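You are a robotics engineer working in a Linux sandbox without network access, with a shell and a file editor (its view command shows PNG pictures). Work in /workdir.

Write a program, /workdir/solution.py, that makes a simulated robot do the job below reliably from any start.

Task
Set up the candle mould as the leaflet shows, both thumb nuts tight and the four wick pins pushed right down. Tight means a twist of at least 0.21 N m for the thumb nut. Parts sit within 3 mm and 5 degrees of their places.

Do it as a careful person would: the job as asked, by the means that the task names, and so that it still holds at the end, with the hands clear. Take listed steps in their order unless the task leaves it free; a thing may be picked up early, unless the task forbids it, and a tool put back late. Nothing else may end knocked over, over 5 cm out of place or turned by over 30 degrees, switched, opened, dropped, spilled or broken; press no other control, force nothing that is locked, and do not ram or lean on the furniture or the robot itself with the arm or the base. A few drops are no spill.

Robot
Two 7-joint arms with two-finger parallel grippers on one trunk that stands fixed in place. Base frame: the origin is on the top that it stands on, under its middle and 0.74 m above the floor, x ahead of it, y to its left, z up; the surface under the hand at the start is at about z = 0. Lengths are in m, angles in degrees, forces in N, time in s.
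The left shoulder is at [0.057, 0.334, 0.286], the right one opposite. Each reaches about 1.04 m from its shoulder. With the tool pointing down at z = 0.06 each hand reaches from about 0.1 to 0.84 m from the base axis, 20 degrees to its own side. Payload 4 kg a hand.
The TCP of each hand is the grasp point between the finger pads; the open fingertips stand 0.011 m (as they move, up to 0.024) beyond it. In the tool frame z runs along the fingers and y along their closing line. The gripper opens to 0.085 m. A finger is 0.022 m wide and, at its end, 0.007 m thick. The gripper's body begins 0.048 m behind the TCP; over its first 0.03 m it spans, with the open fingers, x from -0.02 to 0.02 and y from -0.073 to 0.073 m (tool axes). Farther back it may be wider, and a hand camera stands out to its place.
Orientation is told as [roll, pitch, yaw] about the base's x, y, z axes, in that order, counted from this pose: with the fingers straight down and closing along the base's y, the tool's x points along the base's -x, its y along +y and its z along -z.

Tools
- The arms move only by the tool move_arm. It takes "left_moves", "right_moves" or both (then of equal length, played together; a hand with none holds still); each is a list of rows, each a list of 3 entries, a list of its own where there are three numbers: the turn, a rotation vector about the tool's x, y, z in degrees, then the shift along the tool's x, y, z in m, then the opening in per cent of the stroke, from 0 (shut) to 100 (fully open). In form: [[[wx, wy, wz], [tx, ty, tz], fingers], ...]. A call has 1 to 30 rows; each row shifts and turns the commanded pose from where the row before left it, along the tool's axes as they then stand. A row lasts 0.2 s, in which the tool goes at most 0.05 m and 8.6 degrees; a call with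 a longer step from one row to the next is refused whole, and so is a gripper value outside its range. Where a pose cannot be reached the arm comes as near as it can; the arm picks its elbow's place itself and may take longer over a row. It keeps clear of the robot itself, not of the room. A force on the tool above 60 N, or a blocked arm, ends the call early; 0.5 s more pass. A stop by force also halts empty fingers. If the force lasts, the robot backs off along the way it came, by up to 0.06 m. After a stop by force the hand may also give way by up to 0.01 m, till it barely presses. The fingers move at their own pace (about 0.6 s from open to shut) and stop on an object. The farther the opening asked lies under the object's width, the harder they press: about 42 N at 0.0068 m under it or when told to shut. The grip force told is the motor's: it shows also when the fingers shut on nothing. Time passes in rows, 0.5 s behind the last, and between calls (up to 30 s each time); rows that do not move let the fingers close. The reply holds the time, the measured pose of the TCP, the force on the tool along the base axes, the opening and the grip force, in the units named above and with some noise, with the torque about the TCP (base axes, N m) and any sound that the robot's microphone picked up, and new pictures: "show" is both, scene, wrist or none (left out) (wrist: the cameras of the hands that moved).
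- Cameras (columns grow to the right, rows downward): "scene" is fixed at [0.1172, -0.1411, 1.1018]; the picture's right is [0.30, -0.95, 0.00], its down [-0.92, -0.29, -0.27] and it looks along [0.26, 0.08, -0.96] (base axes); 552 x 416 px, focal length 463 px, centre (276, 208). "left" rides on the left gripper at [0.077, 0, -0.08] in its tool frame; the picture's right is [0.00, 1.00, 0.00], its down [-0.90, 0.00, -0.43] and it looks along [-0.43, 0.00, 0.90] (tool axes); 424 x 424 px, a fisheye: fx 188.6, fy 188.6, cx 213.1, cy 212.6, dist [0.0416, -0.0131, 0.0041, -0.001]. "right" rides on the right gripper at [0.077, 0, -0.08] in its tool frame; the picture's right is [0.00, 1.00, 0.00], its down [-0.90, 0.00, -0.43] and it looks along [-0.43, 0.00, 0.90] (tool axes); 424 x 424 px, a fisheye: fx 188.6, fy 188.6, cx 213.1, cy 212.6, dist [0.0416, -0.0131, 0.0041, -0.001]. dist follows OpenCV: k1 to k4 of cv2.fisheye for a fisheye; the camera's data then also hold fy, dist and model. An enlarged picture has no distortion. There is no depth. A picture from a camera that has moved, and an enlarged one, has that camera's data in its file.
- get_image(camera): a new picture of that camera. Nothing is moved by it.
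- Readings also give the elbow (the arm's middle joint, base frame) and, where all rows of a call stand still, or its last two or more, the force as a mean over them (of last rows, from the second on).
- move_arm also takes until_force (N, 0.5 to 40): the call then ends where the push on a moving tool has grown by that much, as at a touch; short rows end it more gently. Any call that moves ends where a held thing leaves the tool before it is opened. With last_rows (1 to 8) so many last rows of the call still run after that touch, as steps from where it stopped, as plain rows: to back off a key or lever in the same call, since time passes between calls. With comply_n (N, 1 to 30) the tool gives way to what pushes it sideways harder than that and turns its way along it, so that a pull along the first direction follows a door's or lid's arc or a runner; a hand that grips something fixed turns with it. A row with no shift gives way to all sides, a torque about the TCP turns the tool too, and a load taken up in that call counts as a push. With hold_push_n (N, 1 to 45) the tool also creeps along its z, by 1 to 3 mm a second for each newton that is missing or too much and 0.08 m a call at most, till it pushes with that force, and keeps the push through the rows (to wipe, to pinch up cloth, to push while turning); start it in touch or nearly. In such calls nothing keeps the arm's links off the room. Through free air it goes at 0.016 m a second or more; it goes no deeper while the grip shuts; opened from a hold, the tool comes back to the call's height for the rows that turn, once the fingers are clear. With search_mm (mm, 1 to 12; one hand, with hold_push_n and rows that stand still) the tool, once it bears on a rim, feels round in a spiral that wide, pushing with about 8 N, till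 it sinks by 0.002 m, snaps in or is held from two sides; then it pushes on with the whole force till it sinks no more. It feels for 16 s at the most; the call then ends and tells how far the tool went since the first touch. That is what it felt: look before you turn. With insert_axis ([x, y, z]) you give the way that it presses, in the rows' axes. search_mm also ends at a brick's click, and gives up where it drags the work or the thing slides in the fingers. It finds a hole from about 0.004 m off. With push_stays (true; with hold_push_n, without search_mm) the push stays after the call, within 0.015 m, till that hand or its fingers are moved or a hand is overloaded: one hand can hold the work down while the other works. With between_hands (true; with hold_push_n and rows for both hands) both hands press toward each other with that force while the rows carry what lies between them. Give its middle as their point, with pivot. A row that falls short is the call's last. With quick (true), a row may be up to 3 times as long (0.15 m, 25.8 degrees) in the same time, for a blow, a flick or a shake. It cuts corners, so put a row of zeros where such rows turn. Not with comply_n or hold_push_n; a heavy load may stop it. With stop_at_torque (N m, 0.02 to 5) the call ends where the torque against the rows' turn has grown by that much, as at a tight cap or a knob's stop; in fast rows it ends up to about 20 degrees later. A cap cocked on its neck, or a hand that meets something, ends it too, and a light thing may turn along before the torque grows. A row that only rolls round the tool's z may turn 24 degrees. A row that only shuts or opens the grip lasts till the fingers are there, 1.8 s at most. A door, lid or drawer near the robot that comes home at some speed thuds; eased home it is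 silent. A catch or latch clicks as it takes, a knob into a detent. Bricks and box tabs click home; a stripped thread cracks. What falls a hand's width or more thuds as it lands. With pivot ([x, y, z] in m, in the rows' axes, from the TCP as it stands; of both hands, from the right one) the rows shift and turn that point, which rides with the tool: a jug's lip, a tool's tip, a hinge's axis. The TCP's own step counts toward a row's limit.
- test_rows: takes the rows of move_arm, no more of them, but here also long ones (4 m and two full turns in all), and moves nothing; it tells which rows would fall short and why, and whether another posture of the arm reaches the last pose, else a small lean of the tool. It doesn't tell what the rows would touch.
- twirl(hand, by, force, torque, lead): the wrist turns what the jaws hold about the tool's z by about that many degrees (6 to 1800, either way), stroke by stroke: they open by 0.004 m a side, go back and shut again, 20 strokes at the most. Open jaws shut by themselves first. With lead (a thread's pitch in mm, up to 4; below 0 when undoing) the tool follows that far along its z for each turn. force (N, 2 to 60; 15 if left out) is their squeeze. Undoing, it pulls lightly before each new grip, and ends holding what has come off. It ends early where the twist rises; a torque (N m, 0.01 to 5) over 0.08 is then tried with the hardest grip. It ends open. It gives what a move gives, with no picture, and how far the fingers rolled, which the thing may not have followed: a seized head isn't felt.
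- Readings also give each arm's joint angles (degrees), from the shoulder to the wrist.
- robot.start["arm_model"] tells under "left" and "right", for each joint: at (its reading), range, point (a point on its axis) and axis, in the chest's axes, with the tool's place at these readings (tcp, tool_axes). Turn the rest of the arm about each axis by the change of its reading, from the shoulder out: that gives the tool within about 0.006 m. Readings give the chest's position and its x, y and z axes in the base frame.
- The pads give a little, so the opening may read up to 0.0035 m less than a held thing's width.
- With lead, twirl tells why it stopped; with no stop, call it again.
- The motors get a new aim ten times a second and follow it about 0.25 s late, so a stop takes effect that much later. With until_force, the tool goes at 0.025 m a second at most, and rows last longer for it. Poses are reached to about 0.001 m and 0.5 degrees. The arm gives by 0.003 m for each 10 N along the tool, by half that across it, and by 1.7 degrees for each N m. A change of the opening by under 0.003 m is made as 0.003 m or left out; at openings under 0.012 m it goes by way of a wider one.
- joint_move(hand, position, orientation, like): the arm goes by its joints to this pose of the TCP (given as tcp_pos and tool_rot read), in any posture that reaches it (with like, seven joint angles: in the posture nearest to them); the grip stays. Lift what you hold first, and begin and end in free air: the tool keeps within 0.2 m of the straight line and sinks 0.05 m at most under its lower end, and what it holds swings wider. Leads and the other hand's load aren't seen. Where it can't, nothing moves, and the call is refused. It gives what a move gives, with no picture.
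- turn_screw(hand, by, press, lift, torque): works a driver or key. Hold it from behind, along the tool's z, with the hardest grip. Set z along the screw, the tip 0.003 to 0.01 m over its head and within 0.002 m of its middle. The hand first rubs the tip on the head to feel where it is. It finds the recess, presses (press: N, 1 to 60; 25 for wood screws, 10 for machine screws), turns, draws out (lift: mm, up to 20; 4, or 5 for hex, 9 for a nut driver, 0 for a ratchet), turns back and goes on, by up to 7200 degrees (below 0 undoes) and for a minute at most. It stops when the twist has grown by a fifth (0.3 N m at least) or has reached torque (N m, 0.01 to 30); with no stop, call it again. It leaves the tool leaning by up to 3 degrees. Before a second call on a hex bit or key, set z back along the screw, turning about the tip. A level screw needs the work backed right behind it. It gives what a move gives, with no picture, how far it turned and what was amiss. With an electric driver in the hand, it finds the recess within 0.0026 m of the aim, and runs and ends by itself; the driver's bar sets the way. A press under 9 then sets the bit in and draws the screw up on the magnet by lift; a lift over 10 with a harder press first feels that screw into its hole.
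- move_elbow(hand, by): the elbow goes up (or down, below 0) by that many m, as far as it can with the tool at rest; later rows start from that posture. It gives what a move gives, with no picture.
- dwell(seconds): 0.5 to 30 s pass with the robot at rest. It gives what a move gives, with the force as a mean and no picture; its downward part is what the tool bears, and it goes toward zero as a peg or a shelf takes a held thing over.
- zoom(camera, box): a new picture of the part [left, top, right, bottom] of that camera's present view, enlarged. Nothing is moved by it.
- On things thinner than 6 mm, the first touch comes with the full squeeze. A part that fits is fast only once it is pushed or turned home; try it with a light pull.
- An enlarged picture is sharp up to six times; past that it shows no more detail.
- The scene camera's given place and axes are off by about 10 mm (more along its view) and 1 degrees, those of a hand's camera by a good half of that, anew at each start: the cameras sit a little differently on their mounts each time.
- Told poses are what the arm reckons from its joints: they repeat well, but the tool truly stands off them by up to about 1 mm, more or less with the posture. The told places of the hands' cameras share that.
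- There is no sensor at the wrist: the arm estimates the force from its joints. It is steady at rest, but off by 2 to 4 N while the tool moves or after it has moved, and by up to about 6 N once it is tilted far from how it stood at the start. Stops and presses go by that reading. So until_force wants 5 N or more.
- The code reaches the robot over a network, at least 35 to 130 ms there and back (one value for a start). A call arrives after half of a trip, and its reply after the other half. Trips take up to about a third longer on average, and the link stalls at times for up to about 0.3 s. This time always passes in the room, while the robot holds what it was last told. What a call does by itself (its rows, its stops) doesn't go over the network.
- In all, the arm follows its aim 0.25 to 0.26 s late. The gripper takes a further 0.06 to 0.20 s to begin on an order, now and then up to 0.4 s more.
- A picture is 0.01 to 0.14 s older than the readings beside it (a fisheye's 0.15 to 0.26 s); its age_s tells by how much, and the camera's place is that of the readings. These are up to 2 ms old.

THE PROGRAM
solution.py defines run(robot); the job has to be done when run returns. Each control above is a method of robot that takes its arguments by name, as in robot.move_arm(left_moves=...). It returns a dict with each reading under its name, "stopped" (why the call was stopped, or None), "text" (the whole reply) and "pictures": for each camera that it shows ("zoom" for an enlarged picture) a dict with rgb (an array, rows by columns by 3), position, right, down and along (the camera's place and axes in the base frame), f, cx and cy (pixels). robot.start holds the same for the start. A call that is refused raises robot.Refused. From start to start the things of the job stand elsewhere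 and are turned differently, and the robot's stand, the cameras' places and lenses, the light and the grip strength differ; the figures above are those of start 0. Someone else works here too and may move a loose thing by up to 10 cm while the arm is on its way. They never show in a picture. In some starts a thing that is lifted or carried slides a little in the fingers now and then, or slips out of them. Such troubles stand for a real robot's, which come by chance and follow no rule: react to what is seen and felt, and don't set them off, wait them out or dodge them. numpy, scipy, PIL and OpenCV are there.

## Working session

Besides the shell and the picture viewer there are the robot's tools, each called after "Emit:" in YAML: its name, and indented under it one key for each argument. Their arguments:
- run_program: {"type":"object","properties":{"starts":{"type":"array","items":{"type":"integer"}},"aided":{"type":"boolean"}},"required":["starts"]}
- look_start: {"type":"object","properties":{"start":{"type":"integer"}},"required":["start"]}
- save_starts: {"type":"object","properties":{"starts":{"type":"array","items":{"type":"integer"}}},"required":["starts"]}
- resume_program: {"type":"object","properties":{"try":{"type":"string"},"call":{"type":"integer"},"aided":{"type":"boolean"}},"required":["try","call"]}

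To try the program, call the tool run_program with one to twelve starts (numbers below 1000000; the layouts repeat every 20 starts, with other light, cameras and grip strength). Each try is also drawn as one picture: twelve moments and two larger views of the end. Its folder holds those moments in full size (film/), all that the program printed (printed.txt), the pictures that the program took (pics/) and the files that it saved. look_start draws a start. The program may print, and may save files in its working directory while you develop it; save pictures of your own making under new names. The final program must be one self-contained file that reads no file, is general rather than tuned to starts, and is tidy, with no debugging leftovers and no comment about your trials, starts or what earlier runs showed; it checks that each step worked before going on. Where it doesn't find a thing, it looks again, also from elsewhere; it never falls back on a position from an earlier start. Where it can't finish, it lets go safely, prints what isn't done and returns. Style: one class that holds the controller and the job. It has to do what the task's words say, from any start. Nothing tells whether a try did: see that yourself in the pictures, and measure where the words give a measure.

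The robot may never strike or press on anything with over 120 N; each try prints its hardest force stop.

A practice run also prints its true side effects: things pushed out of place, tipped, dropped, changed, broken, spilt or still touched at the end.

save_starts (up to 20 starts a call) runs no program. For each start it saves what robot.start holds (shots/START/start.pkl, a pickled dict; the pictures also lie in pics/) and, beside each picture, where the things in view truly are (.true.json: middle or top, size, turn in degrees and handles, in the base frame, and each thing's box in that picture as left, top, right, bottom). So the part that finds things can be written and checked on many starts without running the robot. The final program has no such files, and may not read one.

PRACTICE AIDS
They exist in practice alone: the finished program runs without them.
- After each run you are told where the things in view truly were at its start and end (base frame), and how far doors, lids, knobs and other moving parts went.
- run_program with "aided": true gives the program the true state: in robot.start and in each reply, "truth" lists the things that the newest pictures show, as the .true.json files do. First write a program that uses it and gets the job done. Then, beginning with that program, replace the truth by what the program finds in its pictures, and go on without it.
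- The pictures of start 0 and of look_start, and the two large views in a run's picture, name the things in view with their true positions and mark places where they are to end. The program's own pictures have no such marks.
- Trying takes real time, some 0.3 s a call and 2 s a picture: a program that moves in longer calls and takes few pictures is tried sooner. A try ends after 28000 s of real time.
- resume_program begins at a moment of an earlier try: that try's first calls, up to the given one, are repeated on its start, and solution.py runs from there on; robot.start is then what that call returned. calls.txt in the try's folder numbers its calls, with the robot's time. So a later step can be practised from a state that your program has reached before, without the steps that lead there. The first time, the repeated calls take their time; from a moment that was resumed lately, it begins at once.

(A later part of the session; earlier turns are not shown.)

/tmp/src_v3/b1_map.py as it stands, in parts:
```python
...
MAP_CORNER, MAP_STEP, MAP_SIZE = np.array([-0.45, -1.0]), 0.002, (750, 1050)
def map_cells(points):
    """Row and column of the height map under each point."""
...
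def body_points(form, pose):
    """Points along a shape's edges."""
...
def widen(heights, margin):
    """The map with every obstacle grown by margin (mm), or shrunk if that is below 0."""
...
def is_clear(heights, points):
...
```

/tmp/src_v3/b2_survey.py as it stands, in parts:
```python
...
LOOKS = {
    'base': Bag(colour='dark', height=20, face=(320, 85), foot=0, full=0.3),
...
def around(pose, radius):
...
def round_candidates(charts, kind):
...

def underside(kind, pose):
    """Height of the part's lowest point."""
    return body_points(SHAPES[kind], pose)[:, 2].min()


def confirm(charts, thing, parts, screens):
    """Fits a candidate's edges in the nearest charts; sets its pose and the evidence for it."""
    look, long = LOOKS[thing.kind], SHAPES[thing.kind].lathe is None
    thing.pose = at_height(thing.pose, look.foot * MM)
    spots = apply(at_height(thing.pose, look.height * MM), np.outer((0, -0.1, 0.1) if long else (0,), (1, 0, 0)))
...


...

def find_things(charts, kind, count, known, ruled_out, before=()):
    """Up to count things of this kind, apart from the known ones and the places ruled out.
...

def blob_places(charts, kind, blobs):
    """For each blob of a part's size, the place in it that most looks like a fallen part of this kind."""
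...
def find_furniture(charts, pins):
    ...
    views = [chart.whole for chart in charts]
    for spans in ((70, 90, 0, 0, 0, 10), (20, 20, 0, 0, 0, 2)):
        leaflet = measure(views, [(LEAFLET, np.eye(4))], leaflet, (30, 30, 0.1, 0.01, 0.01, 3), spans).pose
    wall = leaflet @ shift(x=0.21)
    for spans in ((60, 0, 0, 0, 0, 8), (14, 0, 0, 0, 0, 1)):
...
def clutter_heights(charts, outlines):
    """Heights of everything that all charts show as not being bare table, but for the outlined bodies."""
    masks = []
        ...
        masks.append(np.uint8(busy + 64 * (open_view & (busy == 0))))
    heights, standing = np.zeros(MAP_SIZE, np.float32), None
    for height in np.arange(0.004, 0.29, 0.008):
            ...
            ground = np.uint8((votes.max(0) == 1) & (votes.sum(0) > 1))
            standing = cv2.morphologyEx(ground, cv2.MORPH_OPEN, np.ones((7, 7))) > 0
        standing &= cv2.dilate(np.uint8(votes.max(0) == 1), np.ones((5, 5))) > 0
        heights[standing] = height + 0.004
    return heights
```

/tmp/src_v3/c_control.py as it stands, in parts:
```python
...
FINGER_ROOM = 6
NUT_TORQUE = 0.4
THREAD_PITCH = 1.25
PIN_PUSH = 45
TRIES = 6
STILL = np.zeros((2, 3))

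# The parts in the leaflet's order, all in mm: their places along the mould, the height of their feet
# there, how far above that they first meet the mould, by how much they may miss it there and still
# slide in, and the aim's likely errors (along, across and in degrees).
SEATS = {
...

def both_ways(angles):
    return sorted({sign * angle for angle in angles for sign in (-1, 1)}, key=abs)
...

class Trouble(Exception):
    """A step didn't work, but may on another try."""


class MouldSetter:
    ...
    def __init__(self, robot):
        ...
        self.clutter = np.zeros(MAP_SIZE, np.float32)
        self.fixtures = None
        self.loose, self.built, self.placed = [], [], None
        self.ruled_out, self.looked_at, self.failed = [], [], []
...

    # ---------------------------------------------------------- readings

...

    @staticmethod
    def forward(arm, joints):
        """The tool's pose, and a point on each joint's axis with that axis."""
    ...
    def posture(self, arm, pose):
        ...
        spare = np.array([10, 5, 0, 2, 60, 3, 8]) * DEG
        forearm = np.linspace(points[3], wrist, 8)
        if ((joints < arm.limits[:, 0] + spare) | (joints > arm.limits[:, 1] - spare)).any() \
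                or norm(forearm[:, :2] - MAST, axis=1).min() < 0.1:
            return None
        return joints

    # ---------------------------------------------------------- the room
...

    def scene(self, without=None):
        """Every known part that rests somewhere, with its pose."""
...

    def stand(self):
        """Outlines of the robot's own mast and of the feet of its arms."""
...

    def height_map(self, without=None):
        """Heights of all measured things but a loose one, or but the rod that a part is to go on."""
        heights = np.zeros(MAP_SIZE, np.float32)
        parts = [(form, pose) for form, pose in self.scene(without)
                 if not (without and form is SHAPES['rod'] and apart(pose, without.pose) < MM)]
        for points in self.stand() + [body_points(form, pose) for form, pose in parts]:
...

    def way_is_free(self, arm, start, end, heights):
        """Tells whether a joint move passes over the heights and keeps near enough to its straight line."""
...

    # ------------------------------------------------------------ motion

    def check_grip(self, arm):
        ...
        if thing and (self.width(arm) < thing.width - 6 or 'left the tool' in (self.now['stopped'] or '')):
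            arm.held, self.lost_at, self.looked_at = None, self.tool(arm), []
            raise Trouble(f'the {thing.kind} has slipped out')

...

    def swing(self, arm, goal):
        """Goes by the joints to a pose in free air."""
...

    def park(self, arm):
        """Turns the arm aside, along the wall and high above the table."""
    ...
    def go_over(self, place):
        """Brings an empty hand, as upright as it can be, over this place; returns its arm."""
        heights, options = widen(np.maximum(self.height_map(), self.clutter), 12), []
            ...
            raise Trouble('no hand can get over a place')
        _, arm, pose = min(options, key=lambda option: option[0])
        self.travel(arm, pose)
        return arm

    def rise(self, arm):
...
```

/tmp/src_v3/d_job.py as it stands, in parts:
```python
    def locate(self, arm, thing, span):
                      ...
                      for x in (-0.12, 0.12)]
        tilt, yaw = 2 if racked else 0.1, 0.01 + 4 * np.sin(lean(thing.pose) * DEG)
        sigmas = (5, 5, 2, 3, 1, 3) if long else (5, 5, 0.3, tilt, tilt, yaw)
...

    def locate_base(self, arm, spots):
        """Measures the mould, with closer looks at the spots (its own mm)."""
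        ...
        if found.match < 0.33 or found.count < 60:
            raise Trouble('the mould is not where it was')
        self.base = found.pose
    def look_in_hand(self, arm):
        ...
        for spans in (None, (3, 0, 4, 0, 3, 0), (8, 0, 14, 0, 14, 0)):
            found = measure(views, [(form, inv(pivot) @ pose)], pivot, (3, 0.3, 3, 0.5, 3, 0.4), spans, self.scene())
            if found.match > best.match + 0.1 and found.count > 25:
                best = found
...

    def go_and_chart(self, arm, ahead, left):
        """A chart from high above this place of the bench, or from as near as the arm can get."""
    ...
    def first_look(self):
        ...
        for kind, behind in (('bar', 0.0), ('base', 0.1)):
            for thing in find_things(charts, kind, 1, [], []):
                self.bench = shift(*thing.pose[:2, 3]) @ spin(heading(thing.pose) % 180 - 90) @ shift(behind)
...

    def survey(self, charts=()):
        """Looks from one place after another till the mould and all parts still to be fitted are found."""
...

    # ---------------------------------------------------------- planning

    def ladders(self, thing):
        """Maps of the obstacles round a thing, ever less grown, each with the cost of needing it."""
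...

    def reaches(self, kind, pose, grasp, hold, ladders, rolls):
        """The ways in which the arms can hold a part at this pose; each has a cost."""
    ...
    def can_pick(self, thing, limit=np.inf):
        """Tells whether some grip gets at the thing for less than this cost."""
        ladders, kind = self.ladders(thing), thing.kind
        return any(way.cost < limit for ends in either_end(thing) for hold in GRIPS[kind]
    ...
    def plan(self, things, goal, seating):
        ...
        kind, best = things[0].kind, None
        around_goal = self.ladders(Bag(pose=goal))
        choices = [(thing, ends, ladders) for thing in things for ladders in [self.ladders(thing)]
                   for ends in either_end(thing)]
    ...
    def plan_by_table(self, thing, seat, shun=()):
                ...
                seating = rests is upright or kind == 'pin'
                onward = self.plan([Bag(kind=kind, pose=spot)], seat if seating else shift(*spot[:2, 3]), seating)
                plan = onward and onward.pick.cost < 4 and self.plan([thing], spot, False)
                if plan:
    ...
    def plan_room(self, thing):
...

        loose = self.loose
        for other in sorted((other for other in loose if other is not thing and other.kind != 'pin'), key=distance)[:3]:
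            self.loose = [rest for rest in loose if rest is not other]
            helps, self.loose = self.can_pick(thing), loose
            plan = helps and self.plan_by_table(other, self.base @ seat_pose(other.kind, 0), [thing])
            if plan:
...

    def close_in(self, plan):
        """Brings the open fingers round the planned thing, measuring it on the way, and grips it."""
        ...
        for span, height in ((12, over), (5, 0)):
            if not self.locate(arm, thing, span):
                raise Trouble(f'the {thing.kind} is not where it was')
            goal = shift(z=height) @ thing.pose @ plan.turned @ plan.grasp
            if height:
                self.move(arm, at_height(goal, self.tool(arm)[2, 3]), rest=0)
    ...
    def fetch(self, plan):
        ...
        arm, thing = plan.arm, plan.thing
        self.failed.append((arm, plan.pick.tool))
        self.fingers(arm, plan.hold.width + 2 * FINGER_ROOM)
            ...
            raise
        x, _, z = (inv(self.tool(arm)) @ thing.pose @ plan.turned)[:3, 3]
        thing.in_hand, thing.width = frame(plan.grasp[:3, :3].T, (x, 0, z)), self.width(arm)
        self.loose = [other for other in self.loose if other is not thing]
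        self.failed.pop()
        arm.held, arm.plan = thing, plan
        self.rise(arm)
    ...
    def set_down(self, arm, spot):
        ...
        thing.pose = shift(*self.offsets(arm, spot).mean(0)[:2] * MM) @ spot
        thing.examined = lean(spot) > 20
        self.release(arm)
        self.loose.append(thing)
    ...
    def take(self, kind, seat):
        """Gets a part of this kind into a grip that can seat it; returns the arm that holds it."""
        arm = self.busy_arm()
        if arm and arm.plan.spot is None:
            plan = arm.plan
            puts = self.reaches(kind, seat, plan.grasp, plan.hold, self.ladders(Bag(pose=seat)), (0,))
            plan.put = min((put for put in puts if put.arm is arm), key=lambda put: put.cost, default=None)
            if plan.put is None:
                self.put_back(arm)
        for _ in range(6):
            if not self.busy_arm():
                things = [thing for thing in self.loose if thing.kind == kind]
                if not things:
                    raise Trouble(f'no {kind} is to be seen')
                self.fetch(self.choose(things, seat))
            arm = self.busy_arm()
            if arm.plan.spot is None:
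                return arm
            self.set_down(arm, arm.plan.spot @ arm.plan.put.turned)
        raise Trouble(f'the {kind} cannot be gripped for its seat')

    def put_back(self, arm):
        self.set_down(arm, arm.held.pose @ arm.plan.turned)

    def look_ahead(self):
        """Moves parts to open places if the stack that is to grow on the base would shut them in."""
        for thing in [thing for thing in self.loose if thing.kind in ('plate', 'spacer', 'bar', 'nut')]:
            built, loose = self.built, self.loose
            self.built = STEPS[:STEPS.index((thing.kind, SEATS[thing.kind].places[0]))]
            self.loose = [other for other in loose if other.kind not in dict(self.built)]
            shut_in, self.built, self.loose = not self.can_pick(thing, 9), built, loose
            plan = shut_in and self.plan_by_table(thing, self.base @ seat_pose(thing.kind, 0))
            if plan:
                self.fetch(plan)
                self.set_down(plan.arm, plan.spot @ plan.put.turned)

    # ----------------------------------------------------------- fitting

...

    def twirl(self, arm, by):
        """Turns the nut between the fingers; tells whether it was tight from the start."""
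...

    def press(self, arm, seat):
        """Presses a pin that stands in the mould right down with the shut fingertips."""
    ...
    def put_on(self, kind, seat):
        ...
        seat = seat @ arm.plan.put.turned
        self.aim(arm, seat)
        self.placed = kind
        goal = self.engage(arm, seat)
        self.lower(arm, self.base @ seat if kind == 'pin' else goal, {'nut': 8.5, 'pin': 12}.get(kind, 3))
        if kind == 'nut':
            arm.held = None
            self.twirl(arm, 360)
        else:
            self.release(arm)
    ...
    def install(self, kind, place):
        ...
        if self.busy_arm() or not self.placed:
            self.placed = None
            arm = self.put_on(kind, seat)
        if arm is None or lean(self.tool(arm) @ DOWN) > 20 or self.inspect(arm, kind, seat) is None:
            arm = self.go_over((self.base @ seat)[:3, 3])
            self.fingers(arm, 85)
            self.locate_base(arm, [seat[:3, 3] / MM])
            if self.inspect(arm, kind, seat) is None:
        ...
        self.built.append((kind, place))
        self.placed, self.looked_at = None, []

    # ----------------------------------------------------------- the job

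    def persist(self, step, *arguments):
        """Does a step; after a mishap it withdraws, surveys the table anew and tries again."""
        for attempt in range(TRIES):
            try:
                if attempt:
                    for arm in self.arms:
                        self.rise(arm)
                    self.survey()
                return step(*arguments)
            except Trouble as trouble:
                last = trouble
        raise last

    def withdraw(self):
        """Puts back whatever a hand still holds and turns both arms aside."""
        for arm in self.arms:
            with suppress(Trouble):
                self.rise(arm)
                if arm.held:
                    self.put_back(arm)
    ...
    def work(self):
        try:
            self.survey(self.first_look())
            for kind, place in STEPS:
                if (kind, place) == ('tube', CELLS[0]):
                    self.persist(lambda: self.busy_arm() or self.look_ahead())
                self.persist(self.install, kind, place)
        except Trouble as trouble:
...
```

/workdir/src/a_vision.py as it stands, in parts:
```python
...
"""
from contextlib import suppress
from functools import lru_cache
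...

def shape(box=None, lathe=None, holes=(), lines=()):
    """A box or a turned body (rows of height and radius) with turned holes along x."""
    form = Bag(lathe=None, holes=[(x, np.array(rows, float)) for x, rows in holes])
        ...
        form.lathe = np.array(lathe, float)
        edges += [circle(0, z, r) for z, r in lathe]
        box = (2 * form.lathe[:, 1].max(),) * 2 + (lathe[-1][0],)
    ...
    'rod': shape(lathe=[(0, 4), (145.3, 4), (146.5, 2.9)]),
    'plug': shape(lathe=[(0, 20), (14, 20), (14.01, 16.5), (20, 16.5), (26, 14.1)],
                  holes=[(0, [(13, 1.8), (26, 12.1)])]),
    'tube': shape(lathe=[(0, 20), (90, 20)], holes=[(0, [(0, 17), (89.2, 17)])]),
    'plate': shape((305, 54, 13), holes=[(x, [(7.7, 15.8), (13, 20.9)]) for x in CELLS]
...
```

View /workdir/v/a.png

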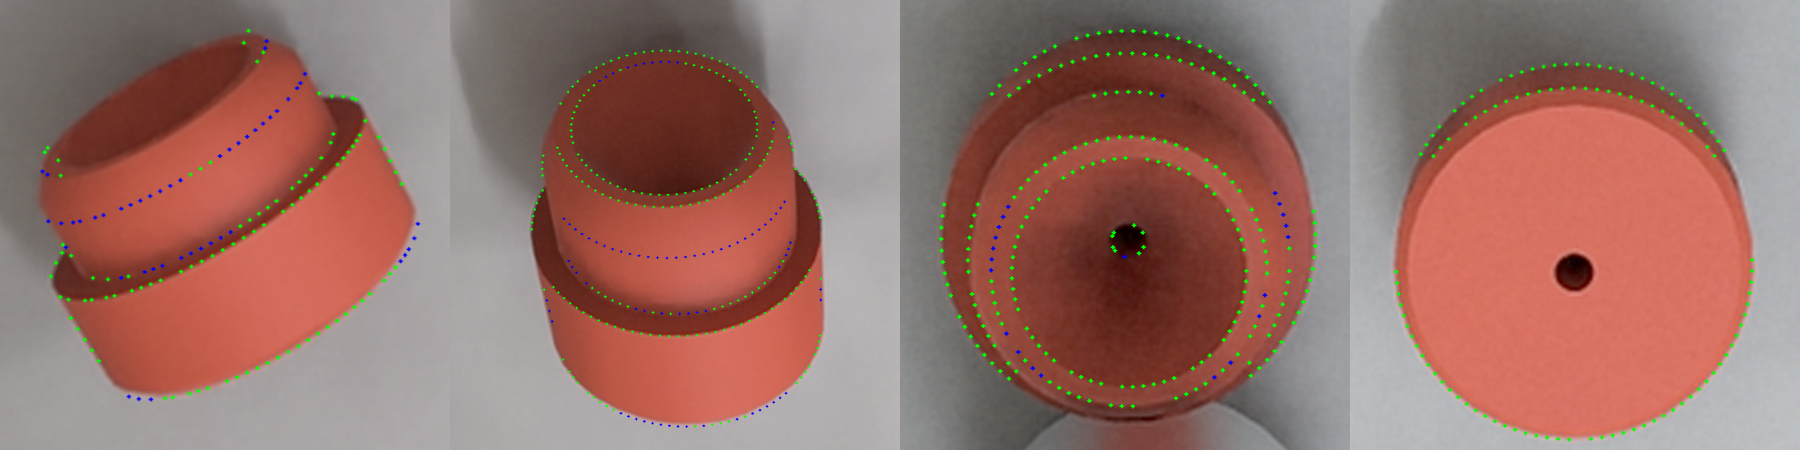

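```bash
cd /workdir && python - <<'E'
def sub(f,old,new,cnt=1):
    s=open(f).read(); assert s.count(old)>=1,(f,old[:60]); open(f,'w').write(s.replace(old,new,cnt))
def between(f,a,b,new):
    s=open(f).read(); i=s.index(a); j=s.index(b,i) if b else len(s); open(f,'w').write(s[:i]+new+s[j:])
A,B,C,D='src/a_vision.py','src/b2_survey.py','src/c_control.py','src/d_job.py'
sub(A,'from contextlib import suppress','from contextlib import contextmanager, suppress')
sub(A,'''def shape(box=None, lathe=None, holes=(), lines=()):
    """A box or a turned body (rows of height and radius) with turned holes along x."""''',
'''def shape(box=None, lathe=None, holes=(), lines=(), faint=()):
    """A box or a turned body (rows of height and radius) with turned holes along x.

    The body's edges at the faint heights hardly show in a picture.
    """''')
sub(A,"edges += [circle(0, z, r) for z, r in lathe]","edges += [circle(0, z, r) for z, r in lathe if z not in faint]")
between(A,"    'plug': shape(","    'tube': shape(","""    'plug': shape(lathe=[(0, 18.8), (1.2, 20), (14, 20), (14.01, 16.5), (21.8, 16.7), (26, 14.3)], faint=(0, 21.8),
                  holes=[(0, [(0, 2.1), (13, 1.8), (26, 12.2)])]),
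""")
between(B,"def underside(","def confirm(",'''def underside(kind, pose):
    """Height of the part's lowest point."""
    form = SHAPES[kind]
    if form.lathe is None:
        return corners(form, pose)[:, 2].min()
    return pose[2, 3] + (form.lathe @ (pose[2, 2], -np.sin(lean(pose) * DEG))).min() * MM


''')
between(B,"def find_things(","def blob_places(",'''def find_things(charts, kind, count, known=()):
    """Up to count things of this kind that stand or lie as they are laid out, apart from the known ones."""
    candidates = (long_candidates if SHAPES[kind].lathe is None else round_candidates)(charts, kind)
    candidates = [confirm(charts, thing, group(kind), bodies(known)) for thing in candidates
                  if not any(overlaps(thing, other) for other in known)]
    found = []
    for thing in candidates:
        thing.askew = False
        if kind == 'pin' and not in_rack(thing, [other for other in [*candidates, *known] if other.kind == kind]):
            thing.evidence -= 0.5
    for thing in sorted(candidates, key=lambda thing: -thing.evidence):
        if thing.evidence > (1.7 if kind == 'nut' else 1.2) and not any(overlaps(thing, other) for other in found):
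            found.append(thing)
    return found[:count]


def tipped(kind, slopes, step):
    """Poses of a turned part that touches the table, tipped by the slopes, at turns of step degrees."""
    poses = [spin(yaw, slope) for slope in slopes
             for yaw in range(0, 180 if kind in REVERSIBLE and slope == 90 else 360, step)]
    return [shift(z=-underside(kind, pose)) @ pose for pose in poses]


def lying_poses(kind, step):
    return tipped(kind, {'plug': (90, 112), 'pin': (87.8,)}.get(kind, (90,)), step)


def identify(views, kind, place, floor, screens):
    """The part that the views show near this place, or None; something may bear it up to the floor's height."""
    def refine(pose, askew, *searches):
        found = Bag(pose=hub(Bag(kind=kind, pose=pose)))
        part, yaw = inv(found.pose) @ pose, 8 * np.sin(lean(pose) * DEG) + 0.01
        sigmas = (9, 9, 5, 8, 8, yaw) if askew else (9, 9, 0.3, 0.1, 0.1, yaw)
        for spans in searches:
            found = measure(views, [(SHAPES[kind], part)], found.pose, sigmas, spans and (*spans, yaw), screens)
        score = found.count * (1.6 - 0.6 / max(found.match, 0.1)) * (0.85 if askew else 1)
        return Bag(kind=kind, pose=found.pose @ part, askew=askew, match=found.match, count=found.count, score=score)

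    def start(rest, height):
        return shift(*(place[:2] - hub(Bag(kind=kind, pose=rest))[:2, 3]), height) @ rest

    rests = [shift(z=LOOKS[kind].foot * MM)] + [upside_down(kind)] * (kind in ('plug', 'nut')) + lying_poses(kind, 15)
    fits = [refine(start(rest, 0), False, (28, 28, 0, 0, 0), None) for rest in rests if floor < 0.01]
    if not any(found.match > 0.75 and found.count > 40 for found in fits):
        rests += tipped(kind, (25, 55, 150), 45) if kind in ('plug', 'nut') else []
        rough = [refine(start(rest, floor), True, (28, 28, 0, 0, 0)) for rest in rests]
        rough.sort(key=lambda found: -found.count * found.match)
        fits += [refine(found.pose, True, (3, 3, 10, 12, 12), None, None) for found in rough[:6]]
    fits = [found for found in fits if found.match > 0.6 and found.count > 25 and underside(kind, found.pose) > -0.004]
    return max(fits, key=lambda found: found.score, default=None)


''')
sub(B,"""    for spans in ((70, 90, 0, 0, 0, 10), (20, 20, 0, 0, 0, 2)):
        leaflet = measure(views, [(LEAFLET, np.eye(4))], leaflet, (30, 30, 0.1, 0.01, 0.01, 3), spans).pose
""","""    fits = [Bag(pose=leaflet @ shift(y=side)) for side in (-0.1, 0, 0.1)]
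    for spans in ((70, 70, 0, 0, 0, 10), (20, 20, 0, 0, 0, 2)):
        fits = [measure(views, [(LEAFLET, np.eye(4))], found.pose, (30, 30, 0.1, 0.01, 0.01, 3), spans) for found in fits]
    leaflet = max(fits, key=lambda found: found.match).pose
""")
sub(B,'''    """Heights of everything that all charts show as not being bare table, but for the outlined bodies."""''',
'''    """Heights of everything that all charts show as not being bare table, but for the outlined bodies;
    and where some chart does show bare table."""''')
sub(B,"""            standing = cv2.morphologyEx(ground, cv2.MORPH_OPEN, np.ones((7, 7))) > 0
""","""            standing, bare = cv2.morphologyEx(ground, cv2.MORPH_OPEN, np.ones((7, 7))) > 0, votes.max(0) > 1
""")
sub(B,"""        heights[standing] = height + 0.004
    return heights""","""        heights[standing] = height + 0.004
    return heights, bare""")
sub(B,"heights, standing = np.zeros(MAP_SIZE, np.float32), None","heights, standing, bare = np.zeros(MAP_SIZE, np.float32), None, None")

# ---- control
sub(C,"NUT_TORQUE = 0.4\n","NUT_TORQUES = (0.34, 0.34, 0.3, 0.27, 0.24, 0.22)\n")
sub(C,"TRIES = 6","TRIES = 10")
sub(C,"STILL = np.zeros((2, 3))\n","""STILL = np.zeros((2, 3))
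# Places to look from: the arm's side, then how far ahead and to the left of the mould's guide bar (m).
STATIONS = ((-1, -0.06, -0.42), (1, -0.06, 0.4), (1, -0.22, 0.15), (-1, -0.22, -0.15), (1, -0.3, 0.42),
            (1, -0.1, 0.08), (1, 0.04, 0.26), (-1, 0.02, -0.22), (-1, -0.3, -0.36), (1, -0.34, 0.0), (-1, -0.3, -0.05))
""")
sub(C,'''class Trouble(Exception):
    """A step didn't work, but may on another try."""
''','''# What is raised when a step didn't work, but may on another try.
Trouble = RuntimeError
''')
between(C,"        self.fixtures = None\n","    # ---------------------------------------------------------- readings","""        self.table = np.zeros(MAP_SIZE, bool)
        self.loose, self.built, self.placed = [], [], None
        self.lost, self.looked_at, self.failed = [], [], []

""")
between(C,"    def scene(self","    def stand(",'''    def scene(self):
        """Every known part that rests somewhere, with its pose."""
        parts = bodies(self.loose)
        if self.base is not None:
            parts += [(form, self.base @ place) for form, place in self.assembly()]
        return parts

    @contextmanager
    def leaving_out(self, things):
        """Treats these loose things as gone for a while."""
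        loose = self.loose
        self.loose = [thing for thing in loose if all(thing is not other for other in things)]
        try:
            yield
        finally:
            self.loose = loose

''')
sub(C,'''    def height_map(self, without=None):
        """Heights of all measured things but a loose one, or but the rod that a part is to go on."""''','''    def height_map(self, goal=None):
        """Heights of all measured things, but for the rod that a part is to go on at the goal."""''')
sub(C,'''self.scene(without)
                 if not (without and form is SHAPES['rod'] and apart(pose, without.pose) < MM)]''','''self.scene()
                 if goal is None or form is not SHAPES['rod'] or apart(pose, goal) > MM]''')
between(C,"    def way_is_free(","    # ------------------------------------------------------------ motion",'''    def way_is_free(self, arm, start, end, points, heights):
        """Tells whether the points, which ride on the tool, pass over the heights in a joint move."""
        way = np.linspace(start, end, 34)[1:-1]
        for joints in way.reshape(4, 8, 7).swapaxes(0, 1).reshape(-1, 7)[::-1]:
            pose, chain, _ = self.forward(arm, joints)
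            if not is_clear(heights, apply(pose, points)) or mast_gap(chain[3], pose) < 0.085:
                return False
        return True

    def route(self, arm, goal, detour):
        """The fewest postures by way of which the arm gets freely to the goal; a detour has one at least."""
        start, end = self.joints(arm), self.posture(arm, goal)
        if end is None:
            raise Trouble(f'a pose is out of reach of the {arm.name} arm')
        stops = []
        for (out, height), part in product(product((0.4, 0.27, 0.52), (0.32, 0.42)), (0.5, 0, 1, 0.25, 0.75)):
            stops.append(self.posture(arm, shift(arm.points[1, 0] + out, arm.points[1, 1], height) @ DOWN))
            stops[-1][[0, 6]] = (start + part * (end - start))[[0, 6]]
        lifts = [self.posture(arm, shift(z=rise) @ pose) for rise in (0.06, 0.12) for pose in (self.tool(arm), goal)]
        stops += [joints for joints in lifts if joints is not None]
        stops.sort(key=lambda joints: np.random.rand() if detour else norm(joints - start) + norm(joints - end))
        heights, points = self.height_map(), hand_points(self.width(arm))[::3]
        if arm.held:
            points = np.vstack([points, body_points(SHAPES[arm.held.kind], arm.held.in_hand)])
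        for margin, clutter_margin in ((14, 14), (4, 4), (2, -16), (-6, -40)):
            grown = np.maximum(widen(heights, margin), widen(self.clutter, clutter_margin))
            unreached, routes = dict(enumerate(stops)), [[start]]
            for route in routes:
                if len(route) > detour and self.way_is_free(arm, route[-1], end, points, grown):
                    return route[1:] + [end]
                for k, joints in list(unreached.items()):
                    if self.way_is_free(arm, route[-1], joints, points, grown):
                        routes.append(route + [unreached.pop(k)])
        raise Trouble(f'there is no free way for the {arm.name} arm')

''')
sub(C,"""        forearm = np.linspace(points[3], wrist, 8)
        if ((joints < arm.limits[:, 0] + spare) | (joints > arm.limits[:, 1] - spare)).any() \\
                or norm(forearm[:, :2] - MAST, axis=1).min() < 0.1:
            return None
        return joints
""","""        free = ((joints > arm.limits[:, 0] + spare) & (joints < arm.limits[:, 1] - spare)).all()
        return joints if free and mast_gap(points[3], pose) > 0.1 else None
""")
sub(C,"def both_ways(",'''def mast_gap(elbow, tool):
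    """How near the forearm comes to the robot's mast."""
    return norm(np.linspace(elbow, apply(tool, (0, 0, -WRIST)), 8)[:, :2] - MAST, axis=1).min()


def both_ways(''')
sub(C,"            arm.held, self.lost_at, self.looked_at = None, self.tool(arm), []\n","            arm.held = None\n            self.lost.append((thing.kind, self.tool(arm)))\n")
between(C,"    def swing(","    def park(",'''    def glide(self, arm, end, goal=None, halvings=3):
        """Moves the joints evenly to the end posture, in pieces where the robot wants that; tells if it could."""
        start = self.joints(arm)
        poses = np.array([self.forward(arm, joints)[0] for joints in np.linspace(start, end, 15)])
        path, goal = poses[:, :3, 3], poses[-1] if goal is None else goal
        bulge = norm(path - np.linspace(path[0], path[-1], 15), axis=1).max()
        if bulge < 0.16 and path[:, 2].min() > path[[0, -1], 2].min() - 0.04:
            orientation = Rotation.from_matrix((goal @ DOWN)[:3, :3]).as_euler('xyz', degrees=True)
            with suppress(self.robot.Refused):
                self.now.update(self.robot.joint_move(hand=arm.name, position=goal[:3, 3].tolist(),
                                                      orientation=orientation.tolist(), like=np.degrees(end).tolist()))
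                arm.parked = False
                self.check_grip(arm)
                if self.now['stopped']:
                    raise Trouble(f'the {arm.name} arm was stopped on its way')
                return True
        return halvings > 0 and self.glide(arm, (start + end) / 2, None, halvings - 1) \\
            and self.glide(arm, end, goal, halvings - 1)

    def swing(self, arm, goal):
        """Goes by the joints to a pose in free air."""
        for detour in (False, True):
            *stops, end = self.route(arm, goal, detour)
            if all(self.glide(arm, joints) for joints in stops) and self.glide(arm, end, goal):
                return self.call('dwell', seconds=0.5)
        raise Trouble(f'the {arm.name} arm refuses the way')

''')
sub(C,"        _, arm, pose = min(options, key=lambda option: option[0])\n        self.travel(arm, pose)\n",
"        _, arm, pose = min(options, key=lambda option: option[0])\n        self.travel(arm, pose)\n        self.fingers(arm, 85)\n")
sub(C,'"""Brings an empty hand, as upright','"""Brings an open hand, as upright')

# ---- job
between(D,"        tilt, yaw = 2 if racked","    def locate_base(",'''        tilt, yaw = 4 if thing.askew else 2 if racked else 0.1, 0.01 + 4 * np.sin(lean(thing.pose) * DEG)
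        sigmas = (5, 5, 2, 3, 1, 3) if long else (5, 5, 3 if thing.askew else 0.3, tilt, tilt, yaw)
        spans = (span, span, 4 * thing.askew, 0, 0, span / 5 if long else yaw)
        with self.leaving_out([thing]):
            found = measure(views, [(form, inv(pivot) @ thing.pose)], pivot, sigmas, spans, self.scene())
        if found.match < 0.5 or found.count < 15:
            return False
        thing.pose = (shift(*found.pose[:3, 3]) if racked else found.pose) @ inv(pivot) @ thing.pose
        return True

''')
sub(D,"            raise Trouble('the mould is not where it was')","            self.lost.append(('base', self.base))\n            raise Trouble('the mould is not where it was')")
between(D,"    def go_and_chart(","    @staticmethod\n    def home(",'''    def tour(self, charts, stations):
        """Adds a chart from high above each station, or from as near as the arm gets, and yields after each."""
        for side, ahead, left in stations:
            arm, wanted = self.arms[side < 0], at_height(self.bench @ shift(ahead, left), 0.42)
            way = self.home(arm)[:3, 3] - wanted[:3, 3]
            poses = (shift(*(way * part)) @ wanted @ spin(yaw * side) @ DOWN
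                     for part, yaw in product(np.arange(0, 1, 0.1), (45, 90, 0, 135, -45)))
            pose = next((pose for pose in poses if self.posture(arm, pose) is not None), None)
            if pose is not None and not arm.held and all(apart(pose, chart.whole.tool) > 0.06 for chart in charts):
                with suppress(Trouble):
                    self.travel(arm, pose)
                    self.fingers(arm, 85)
                    charts.append(self.chart(arm))
                    yield

''')
sub(D,"find_things(charts, kind, 1, [], [])","find_things(charts, kind, 1)")
between(D,"    def survey(self","    # ---------------------------------------------------------- planning",'''    def survey(self):
        """Looks from one place after another till the mould and all its parts are found, and maps the rest."""
        charts = self.first_look()
        for _ in self.tour(charts, STATIONS):
            if len(charts) > 3 and (self.base is not None or self.find_base(charts)):
                self.take_stock(charts)
                for kind in filter(self.missing, SEATS) if len(charts) > 4 else ():
                    if kind not in LONG and self.examine(kind, self.suspects(charts, kind, True)):
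                        self.take_stock(charts)
                if not any(map(self.missing, SEATS)):
                    break
        if self.base is None:
            raise Trouble('the base is not to be seen')

    def find_base(self, charts):
        bases = find_things(charts, 'base', 1)
        if self.built:
            bases = [confirm(charts, Bag(kind='base', pose=pose, contrast=1), self.assembly(), ())
                     for pose in [self.base] + [base.pose @ spin(yaw) for base in bases for yaw in (0, 180)]]
            bases = [base for base in bases if base.match > 0.45]
        if bases:
            pose = max(bases, key=lambda base: base.match).pose
            self.base = pose @ spin(180 * (self.base is not None and pose[:3, 0] @ self.base[:3, 0] < 0))
        return bool(bases)

    def find_missing(self, charts, kind):
        self.loose += find_things(charts, kind, self.missing(kind), [Bag(kind='base', pose=self.base)] + self.loose)

    def outlines(self):
        leaflet = [] if self.leaflet is None else [(LEAFLET, self.leaflet)]
        return [body_points(form, pose) for form, pose in self.scene() + leaflet] + self.stand()

    def take_stock(self, charts):
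        """Finds the parts as they are laid out, the furniture, and what else stands on the table."""
        for kind in filter(self.missing, list(LOOKS)[1:]):
            self.find_missing(charts, kind)
        pins = [thing for thing in self.loose if thing.kind == 'pin']
        pins = [pin for pin in pins if in_rack(pin, pins)]
        if self.leaflet is None and len(pins) > 1:
            self.leaflet, self.wall = find_furniture(charts, pins)
            self.bench[:3, :3] = self.wall[:3, :3]
        self.clutter, self.table = clutter_heights(charts, self.outlines())
        for thing in [Bag(kind='base', pose=self.base)] + self.loose:
            radius, top = STANDS.get(thing.kind, (0.17 if thing.kind == 'base' else 0.05, 1))
            self.table |= around(thing.pose, radius)
            np.minimum(self.clutter, top, out=self.clutter, where=around(thing.pose, radius))

    def suspects(self, charts, kind, anywhere):
        """Places that may hold a missing part: first by its colour, then new blobs; as a rule on the table only."""
        blobs = (clutter_heights(charts, self.outlines())[0] > 0) & (widen(self.clutter, 6) == 0)
        places = [at_height(thing.pose, LOOKS[kind].height * MM)[:3, 3] for thing in round_candidates(charts, kind)
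                  if thing.contrast > (0.33 if anywhere else 0.5) * LOOKS[kind].full]
        pins = [hub(thing) @ frame(self.bench[:3, :3]) for thing in self.loose if thing.kind == kind == 'pin']
        places = [apply(pin, (0, side * 0.039, 0)) for pin in pins for side in (-1, 1)] + places
        table = widen(np.float32(self.table), -10) > 0
        places = [place for place in places + blob_places(charts, kind, blobs)
                  if anywhere or table[tuple(map_cells(place))]]
        return sorted(places, key=lambda place: not table[tuple(map_cells(place))])

    def examine(self, kind, places):
        """Looks closely at a few of the places for missing parts, and notes them however they lie."""
        heights, looks, before = self.height_map(), 0, len(self.loose)
        taken = [hub(Bag(kind=kind, pose=pose)) for form, pose in self.scene() if form is SHAPES[kind]]
        for place in places:
            spot = shift(*place)
            if looks == 3 or not self.missing(kind):
                break
            if heights[tuple(map_cells(place))] > 0.15 or any(apart(spot, pose) < 0.016 for pose in taken):
                continue
            if any(other == kind and apart(spot, pose) < 0.016 for other, pose in self.looked_at):
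                continue
            self.looked_at.append((kind, spot))
            with suppress(Trouble):
                views = [self.zoom(self.go_over(place), place, 0.07 if kind == 'tube' else 0.055)]
                floor, looks = np.median(heights[around(spot, 0.012)]), looks + 1
                screens = [(form, pose) for form, pose in self.scene() if form is not SHAPES['base']]
                thing = identify(views, kind, place, floor, screens)
                if thing and all(norm((hub(thing) - pose)[:3, 3]) > 0.011 for pose in taken):
                    self.loose.append(thing)
                    taken.append(hub(thing))
                    self.clutter[around(hub(thing), 0.025)] = 0
        return len(self.loose) > before

    def seek(self, kind, near):
        """Looks for the mould or for a missing part, first where it was last and then ever farther off."""
        charts, self.looked_at = [], []
        if kind not in (*LONG, 'base') and self.examine(kind, [at_height(near, 0.012)[:3, 3]]):
            return
        stations = sorted(STATIONS, key=lambda station: apart(self.bench @ shift(*station[1:]), near))
        for _ in self.tour(charts, stations):
            if len(charts) > 1:
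                if kind in LONG:
                    self.find_missing(charts, kind)
                elif kind != 'base':
                    self.examine(kind, self.suspects(charts[-6:], kind, len(charts) > 5))
                if self.find_base(charts) if kind == 'base' else not self.missing(kind):
                    return

''')
between(D,"    def ladders(","    def reaches(",'''    def ladders(self, without=(), goal=None):
        """Maps of the obstacles, ever less grown, each with the cost of needing it."""
        with self.leaving_out(without):
            return [[(widen(heights, margin), cost) for margin, cost in margins]
                    for heights, margins in ((self.height_map(goal), MARGINS), (self.clutter, CLUTTER_MARGINS))]

''')
sub(D,"ladders, kind = self.ladders(thing), thing.kind","ladders, kind = self.ladders([thing]), thing.kind")
sub(D,"around_goal = self.ladders(Bag(pose=goal))","around_goal = self.ladders(things * (len(things) == 1), goal)")
sub(D,"for ladders in [self.ladders(thing)]","for ladders in [self.ladders([thing])]")
sub(D,"""                onward = self.plan([Bag(kind=kind, pose=spot)], seat if seating else shift(*spot[:2, 3]), seating)
""","""                with self.leaving_out([thing]):
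                    onward = self.plan([Bag(kind=kind, pose=spot)], seat if seating else shift(*spot[:2, 3]), seating)
""")
between(D,"        loose = self.loose\n        for other in sorted(","            plan = helps and",'''        for other in sorted((other for other in self.loose if other is not thing and other.kind != 'pin'), key=distance)[:3]:
            with self.leaving_out([other]):
                helps = self.can_pick(thing)
''')
sub(D,"""            if not self.locate(arm, thing, span):
                raise""","""            if not self.locate(arm, thing, span):
                self.loose = [other for other in self.loose if other is not thing]
                self.lost.append((thing.kind, hub(thing)))
                raise""")
between(D,"        self.failed.append((arm, plan.pick.tool))","        x, _, z = ",'''        with self.trying(arm, plan.pick):
            self.fingers(arm, plan.hold.width + 2 * FINGER_ROOM)
            self.travel(arm, self.hover(plan.pick.tool))
            self.close_in(plan)
''')
sub(D,"        self.failed.pop()\n        arm.held, arm.plan","        arm.held, arm.plan")
sub(D,"    def close_in(",'''    @contextmanager
    def trying(self, arm, way):
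        """Makes later plans shun this way of reaching unless what is done with it works."""
        self.failed.append((arm, way.tool))
        yield
        self.failed.pop()

    def close_in(''')
sub(D,"        thing.examined = lean(spot) > 20\n","        thing.askew = thing.askew and spot[2, 3] > 0 and underside(thing.kind, spot) > 0.002\n".replace(" and spot[2, 3] > 0",""))
between(D,"        arm = self.busy_arm()\n        if arm and arm.plan.spot is None:","    def put_back(",'''        arm = self.busy_arm()
        if arm:
            plan = arm.plan
            puts = self.reaches(kind, seat, plan.grasp, plan.hold, self.ladders(goal=seat), (0,)) * (plan.spot is None)
            plan.put = min((put for put in puts if put.arm is arm), key=lambda put: put.cost, default=None)
            if plan.put and plan.put.cost < 30:
                return arm
            self.put_back(arm)
        for _ in range(6):
            things = [thing for thing in self.loose if thing.kind == kind]
            if not things:
                self.lost.append((kind, self.base))
                raise Trouble(f'no {kind} is to be seen')
            on_mould = [thing for thing in things if overlaps(thing, Bag(kind='base', pose=self.base))]
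            plan = self.choose(on_mould[:1] or things, seat)
            self.carry_out(plan)
            if plan.spot is None:
                return plan.arm
        raise Trouble(f'the {kind} cannot be gripped for its seat')

    def carry_out(self, plan):
        """Fetches the planned thing, and sets it down again if it is bound for the table."""
        self.fetch(plan)
        if plan.spot is not None:
            with self.trying(plan.arm, plan.put):
                self.set_down(plan.arm, plan.spot @ plan.put.turned)

''')
between(D,"        for thing in [thing for thing in self.loose if thing.kind in ('plate'","    # ----------------------------------------------------------- fitting",'''        for thing in [thing for thing in self.loose if thing.kind in ('plate', 'spacer', 'bar', 'nut')]:
            built, self.built = self.built, STEPS[:STEPS.index((thing.kind, SEATS[thing.kind].places[0]))]
            with self.leaving_out([other for other in self.loose if other.kind in dict(self.built)]):
                shut_in, self.built = not self.can_pick(thing, 9), built
            plan = shut_in and not self.busy_arm() and self.plan_by_table(thing, self.base @ seat_pose(thing.kind, 0))
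            if plan:
                self.carry_out(plan)

''')
between(D,"    def twirl(","    def press(",'''    def twirl(self, arm, by, torque=NUT_TORQUES[0]):
        """Turns the nut between the fingers; tells whether it withstood the torque from the start."""
        reply = self.call('twirl', hand=arm.name, by=by, force=20, torque=torque, lead=np.sign(by) * THREAD_PITCH)
        arm.opening = self.width(arm)
        return 'torque asked' in reply['text'] and abs(reply['fingers rolled']) < 30

    def tighten(self, arm, seat):
        """Runs the nut that sits on its rod down till it is tight, backing it off if it binds on the way.

        If the fingers slide on a nut that is down, it has had all they can give: less is asked to prove that.
        """
        hold, tight, torques = GRIPS['nut'][0], False, list(NUT_TORQUES)
        self.fingers(arm, hold.width + 2 * FINGER_ROOM + 2)
        for _ in range(12):
            pose = self.inspect(arm, 'nut', seat)
            if pose is None:
                break
            height = (inv(self.base @ seat) @ pose)[2, 3] / MM
            if tight and height < 2.5:
                return
            goal = shift(*pose[:3, 3]) @ spin(heading(self.tool(arm) @ DOWN)) @ grasp_pose('nut', hold, 0)
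            if self.feel(arm, goal) > 3:
                break
            if tight:
                self.twirl(arm, -240)
            torque = torques.pop(0) if height < 1 and len(torques) > 1 else torques[0]
            tight = self.twirl(arm, float(np.clip(360 * (height + 2) / THREAD_PITCH, 360, 1800)), torque)
        raise Trouble('the nut does not get tight')

''')
sub(D,"""        self.aim(arm, seat)
        self.placed = kind
""","""        with self.trying(arm, arm.plan.put):
            self.aim(arm, seat)
        self.placed = kind
""")
sub(D,"""            arm = self.go_over((self.base @ seat)[:3, 3])
            self.fingers(arm, 85)
""","""            arm = self.go_over((self.base @ seat)[:3, 3])
""")
sub(D,"""                self.placed = None
                raise Trouble(f'the {kind} is not on its seat')""","""                self.placed = None
                self.lost.append((kind, self.base @ seat))
                raise Trouble(f'the {kind} is not on its seat')""")
sub(D,"        self.placed, self.looked_at = None, []\n","        self.placed = None\n")
between(D,"    def persist(","    def withdraw(",'''    def persist(self, step, *arguments):
        """Does a step; after a mishap it lifts the hands, seeks what got lost and tries again."""
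        for attempt in range(TRIES):
            try:
                for arm in self.arms * (attempt > 0):
                    self.rise(arm)
                while self.lost:
                    kind, near = self.lost.pop()
                    if kind == 'base' or self.missing(kind):
                        self.seek(kind, near)
                return step(*arguments)
            except Trouble as trouble:
                last = trouble
        raise last

''')
sub(D,"""            self.survey(self.first_look())
""","""            self.survey()
""")
sub(D,"""                    self.persist(lambda: self.busy_arm() or self.look_ahead())
""","""                    with suppress(Trouble):
                        self.persist(self.look_ahead)
""")
sub(D,"        except Trouble as trouble:\n            left =","        except Exception as trouble:\n            left =")
E
sh build.sh && grep -n "examined\|fixtures\|ruled_out\|lost_at\|go_and_chart\|NUT_TORQUE\b" src/*.py
```

```text
(no output)
```

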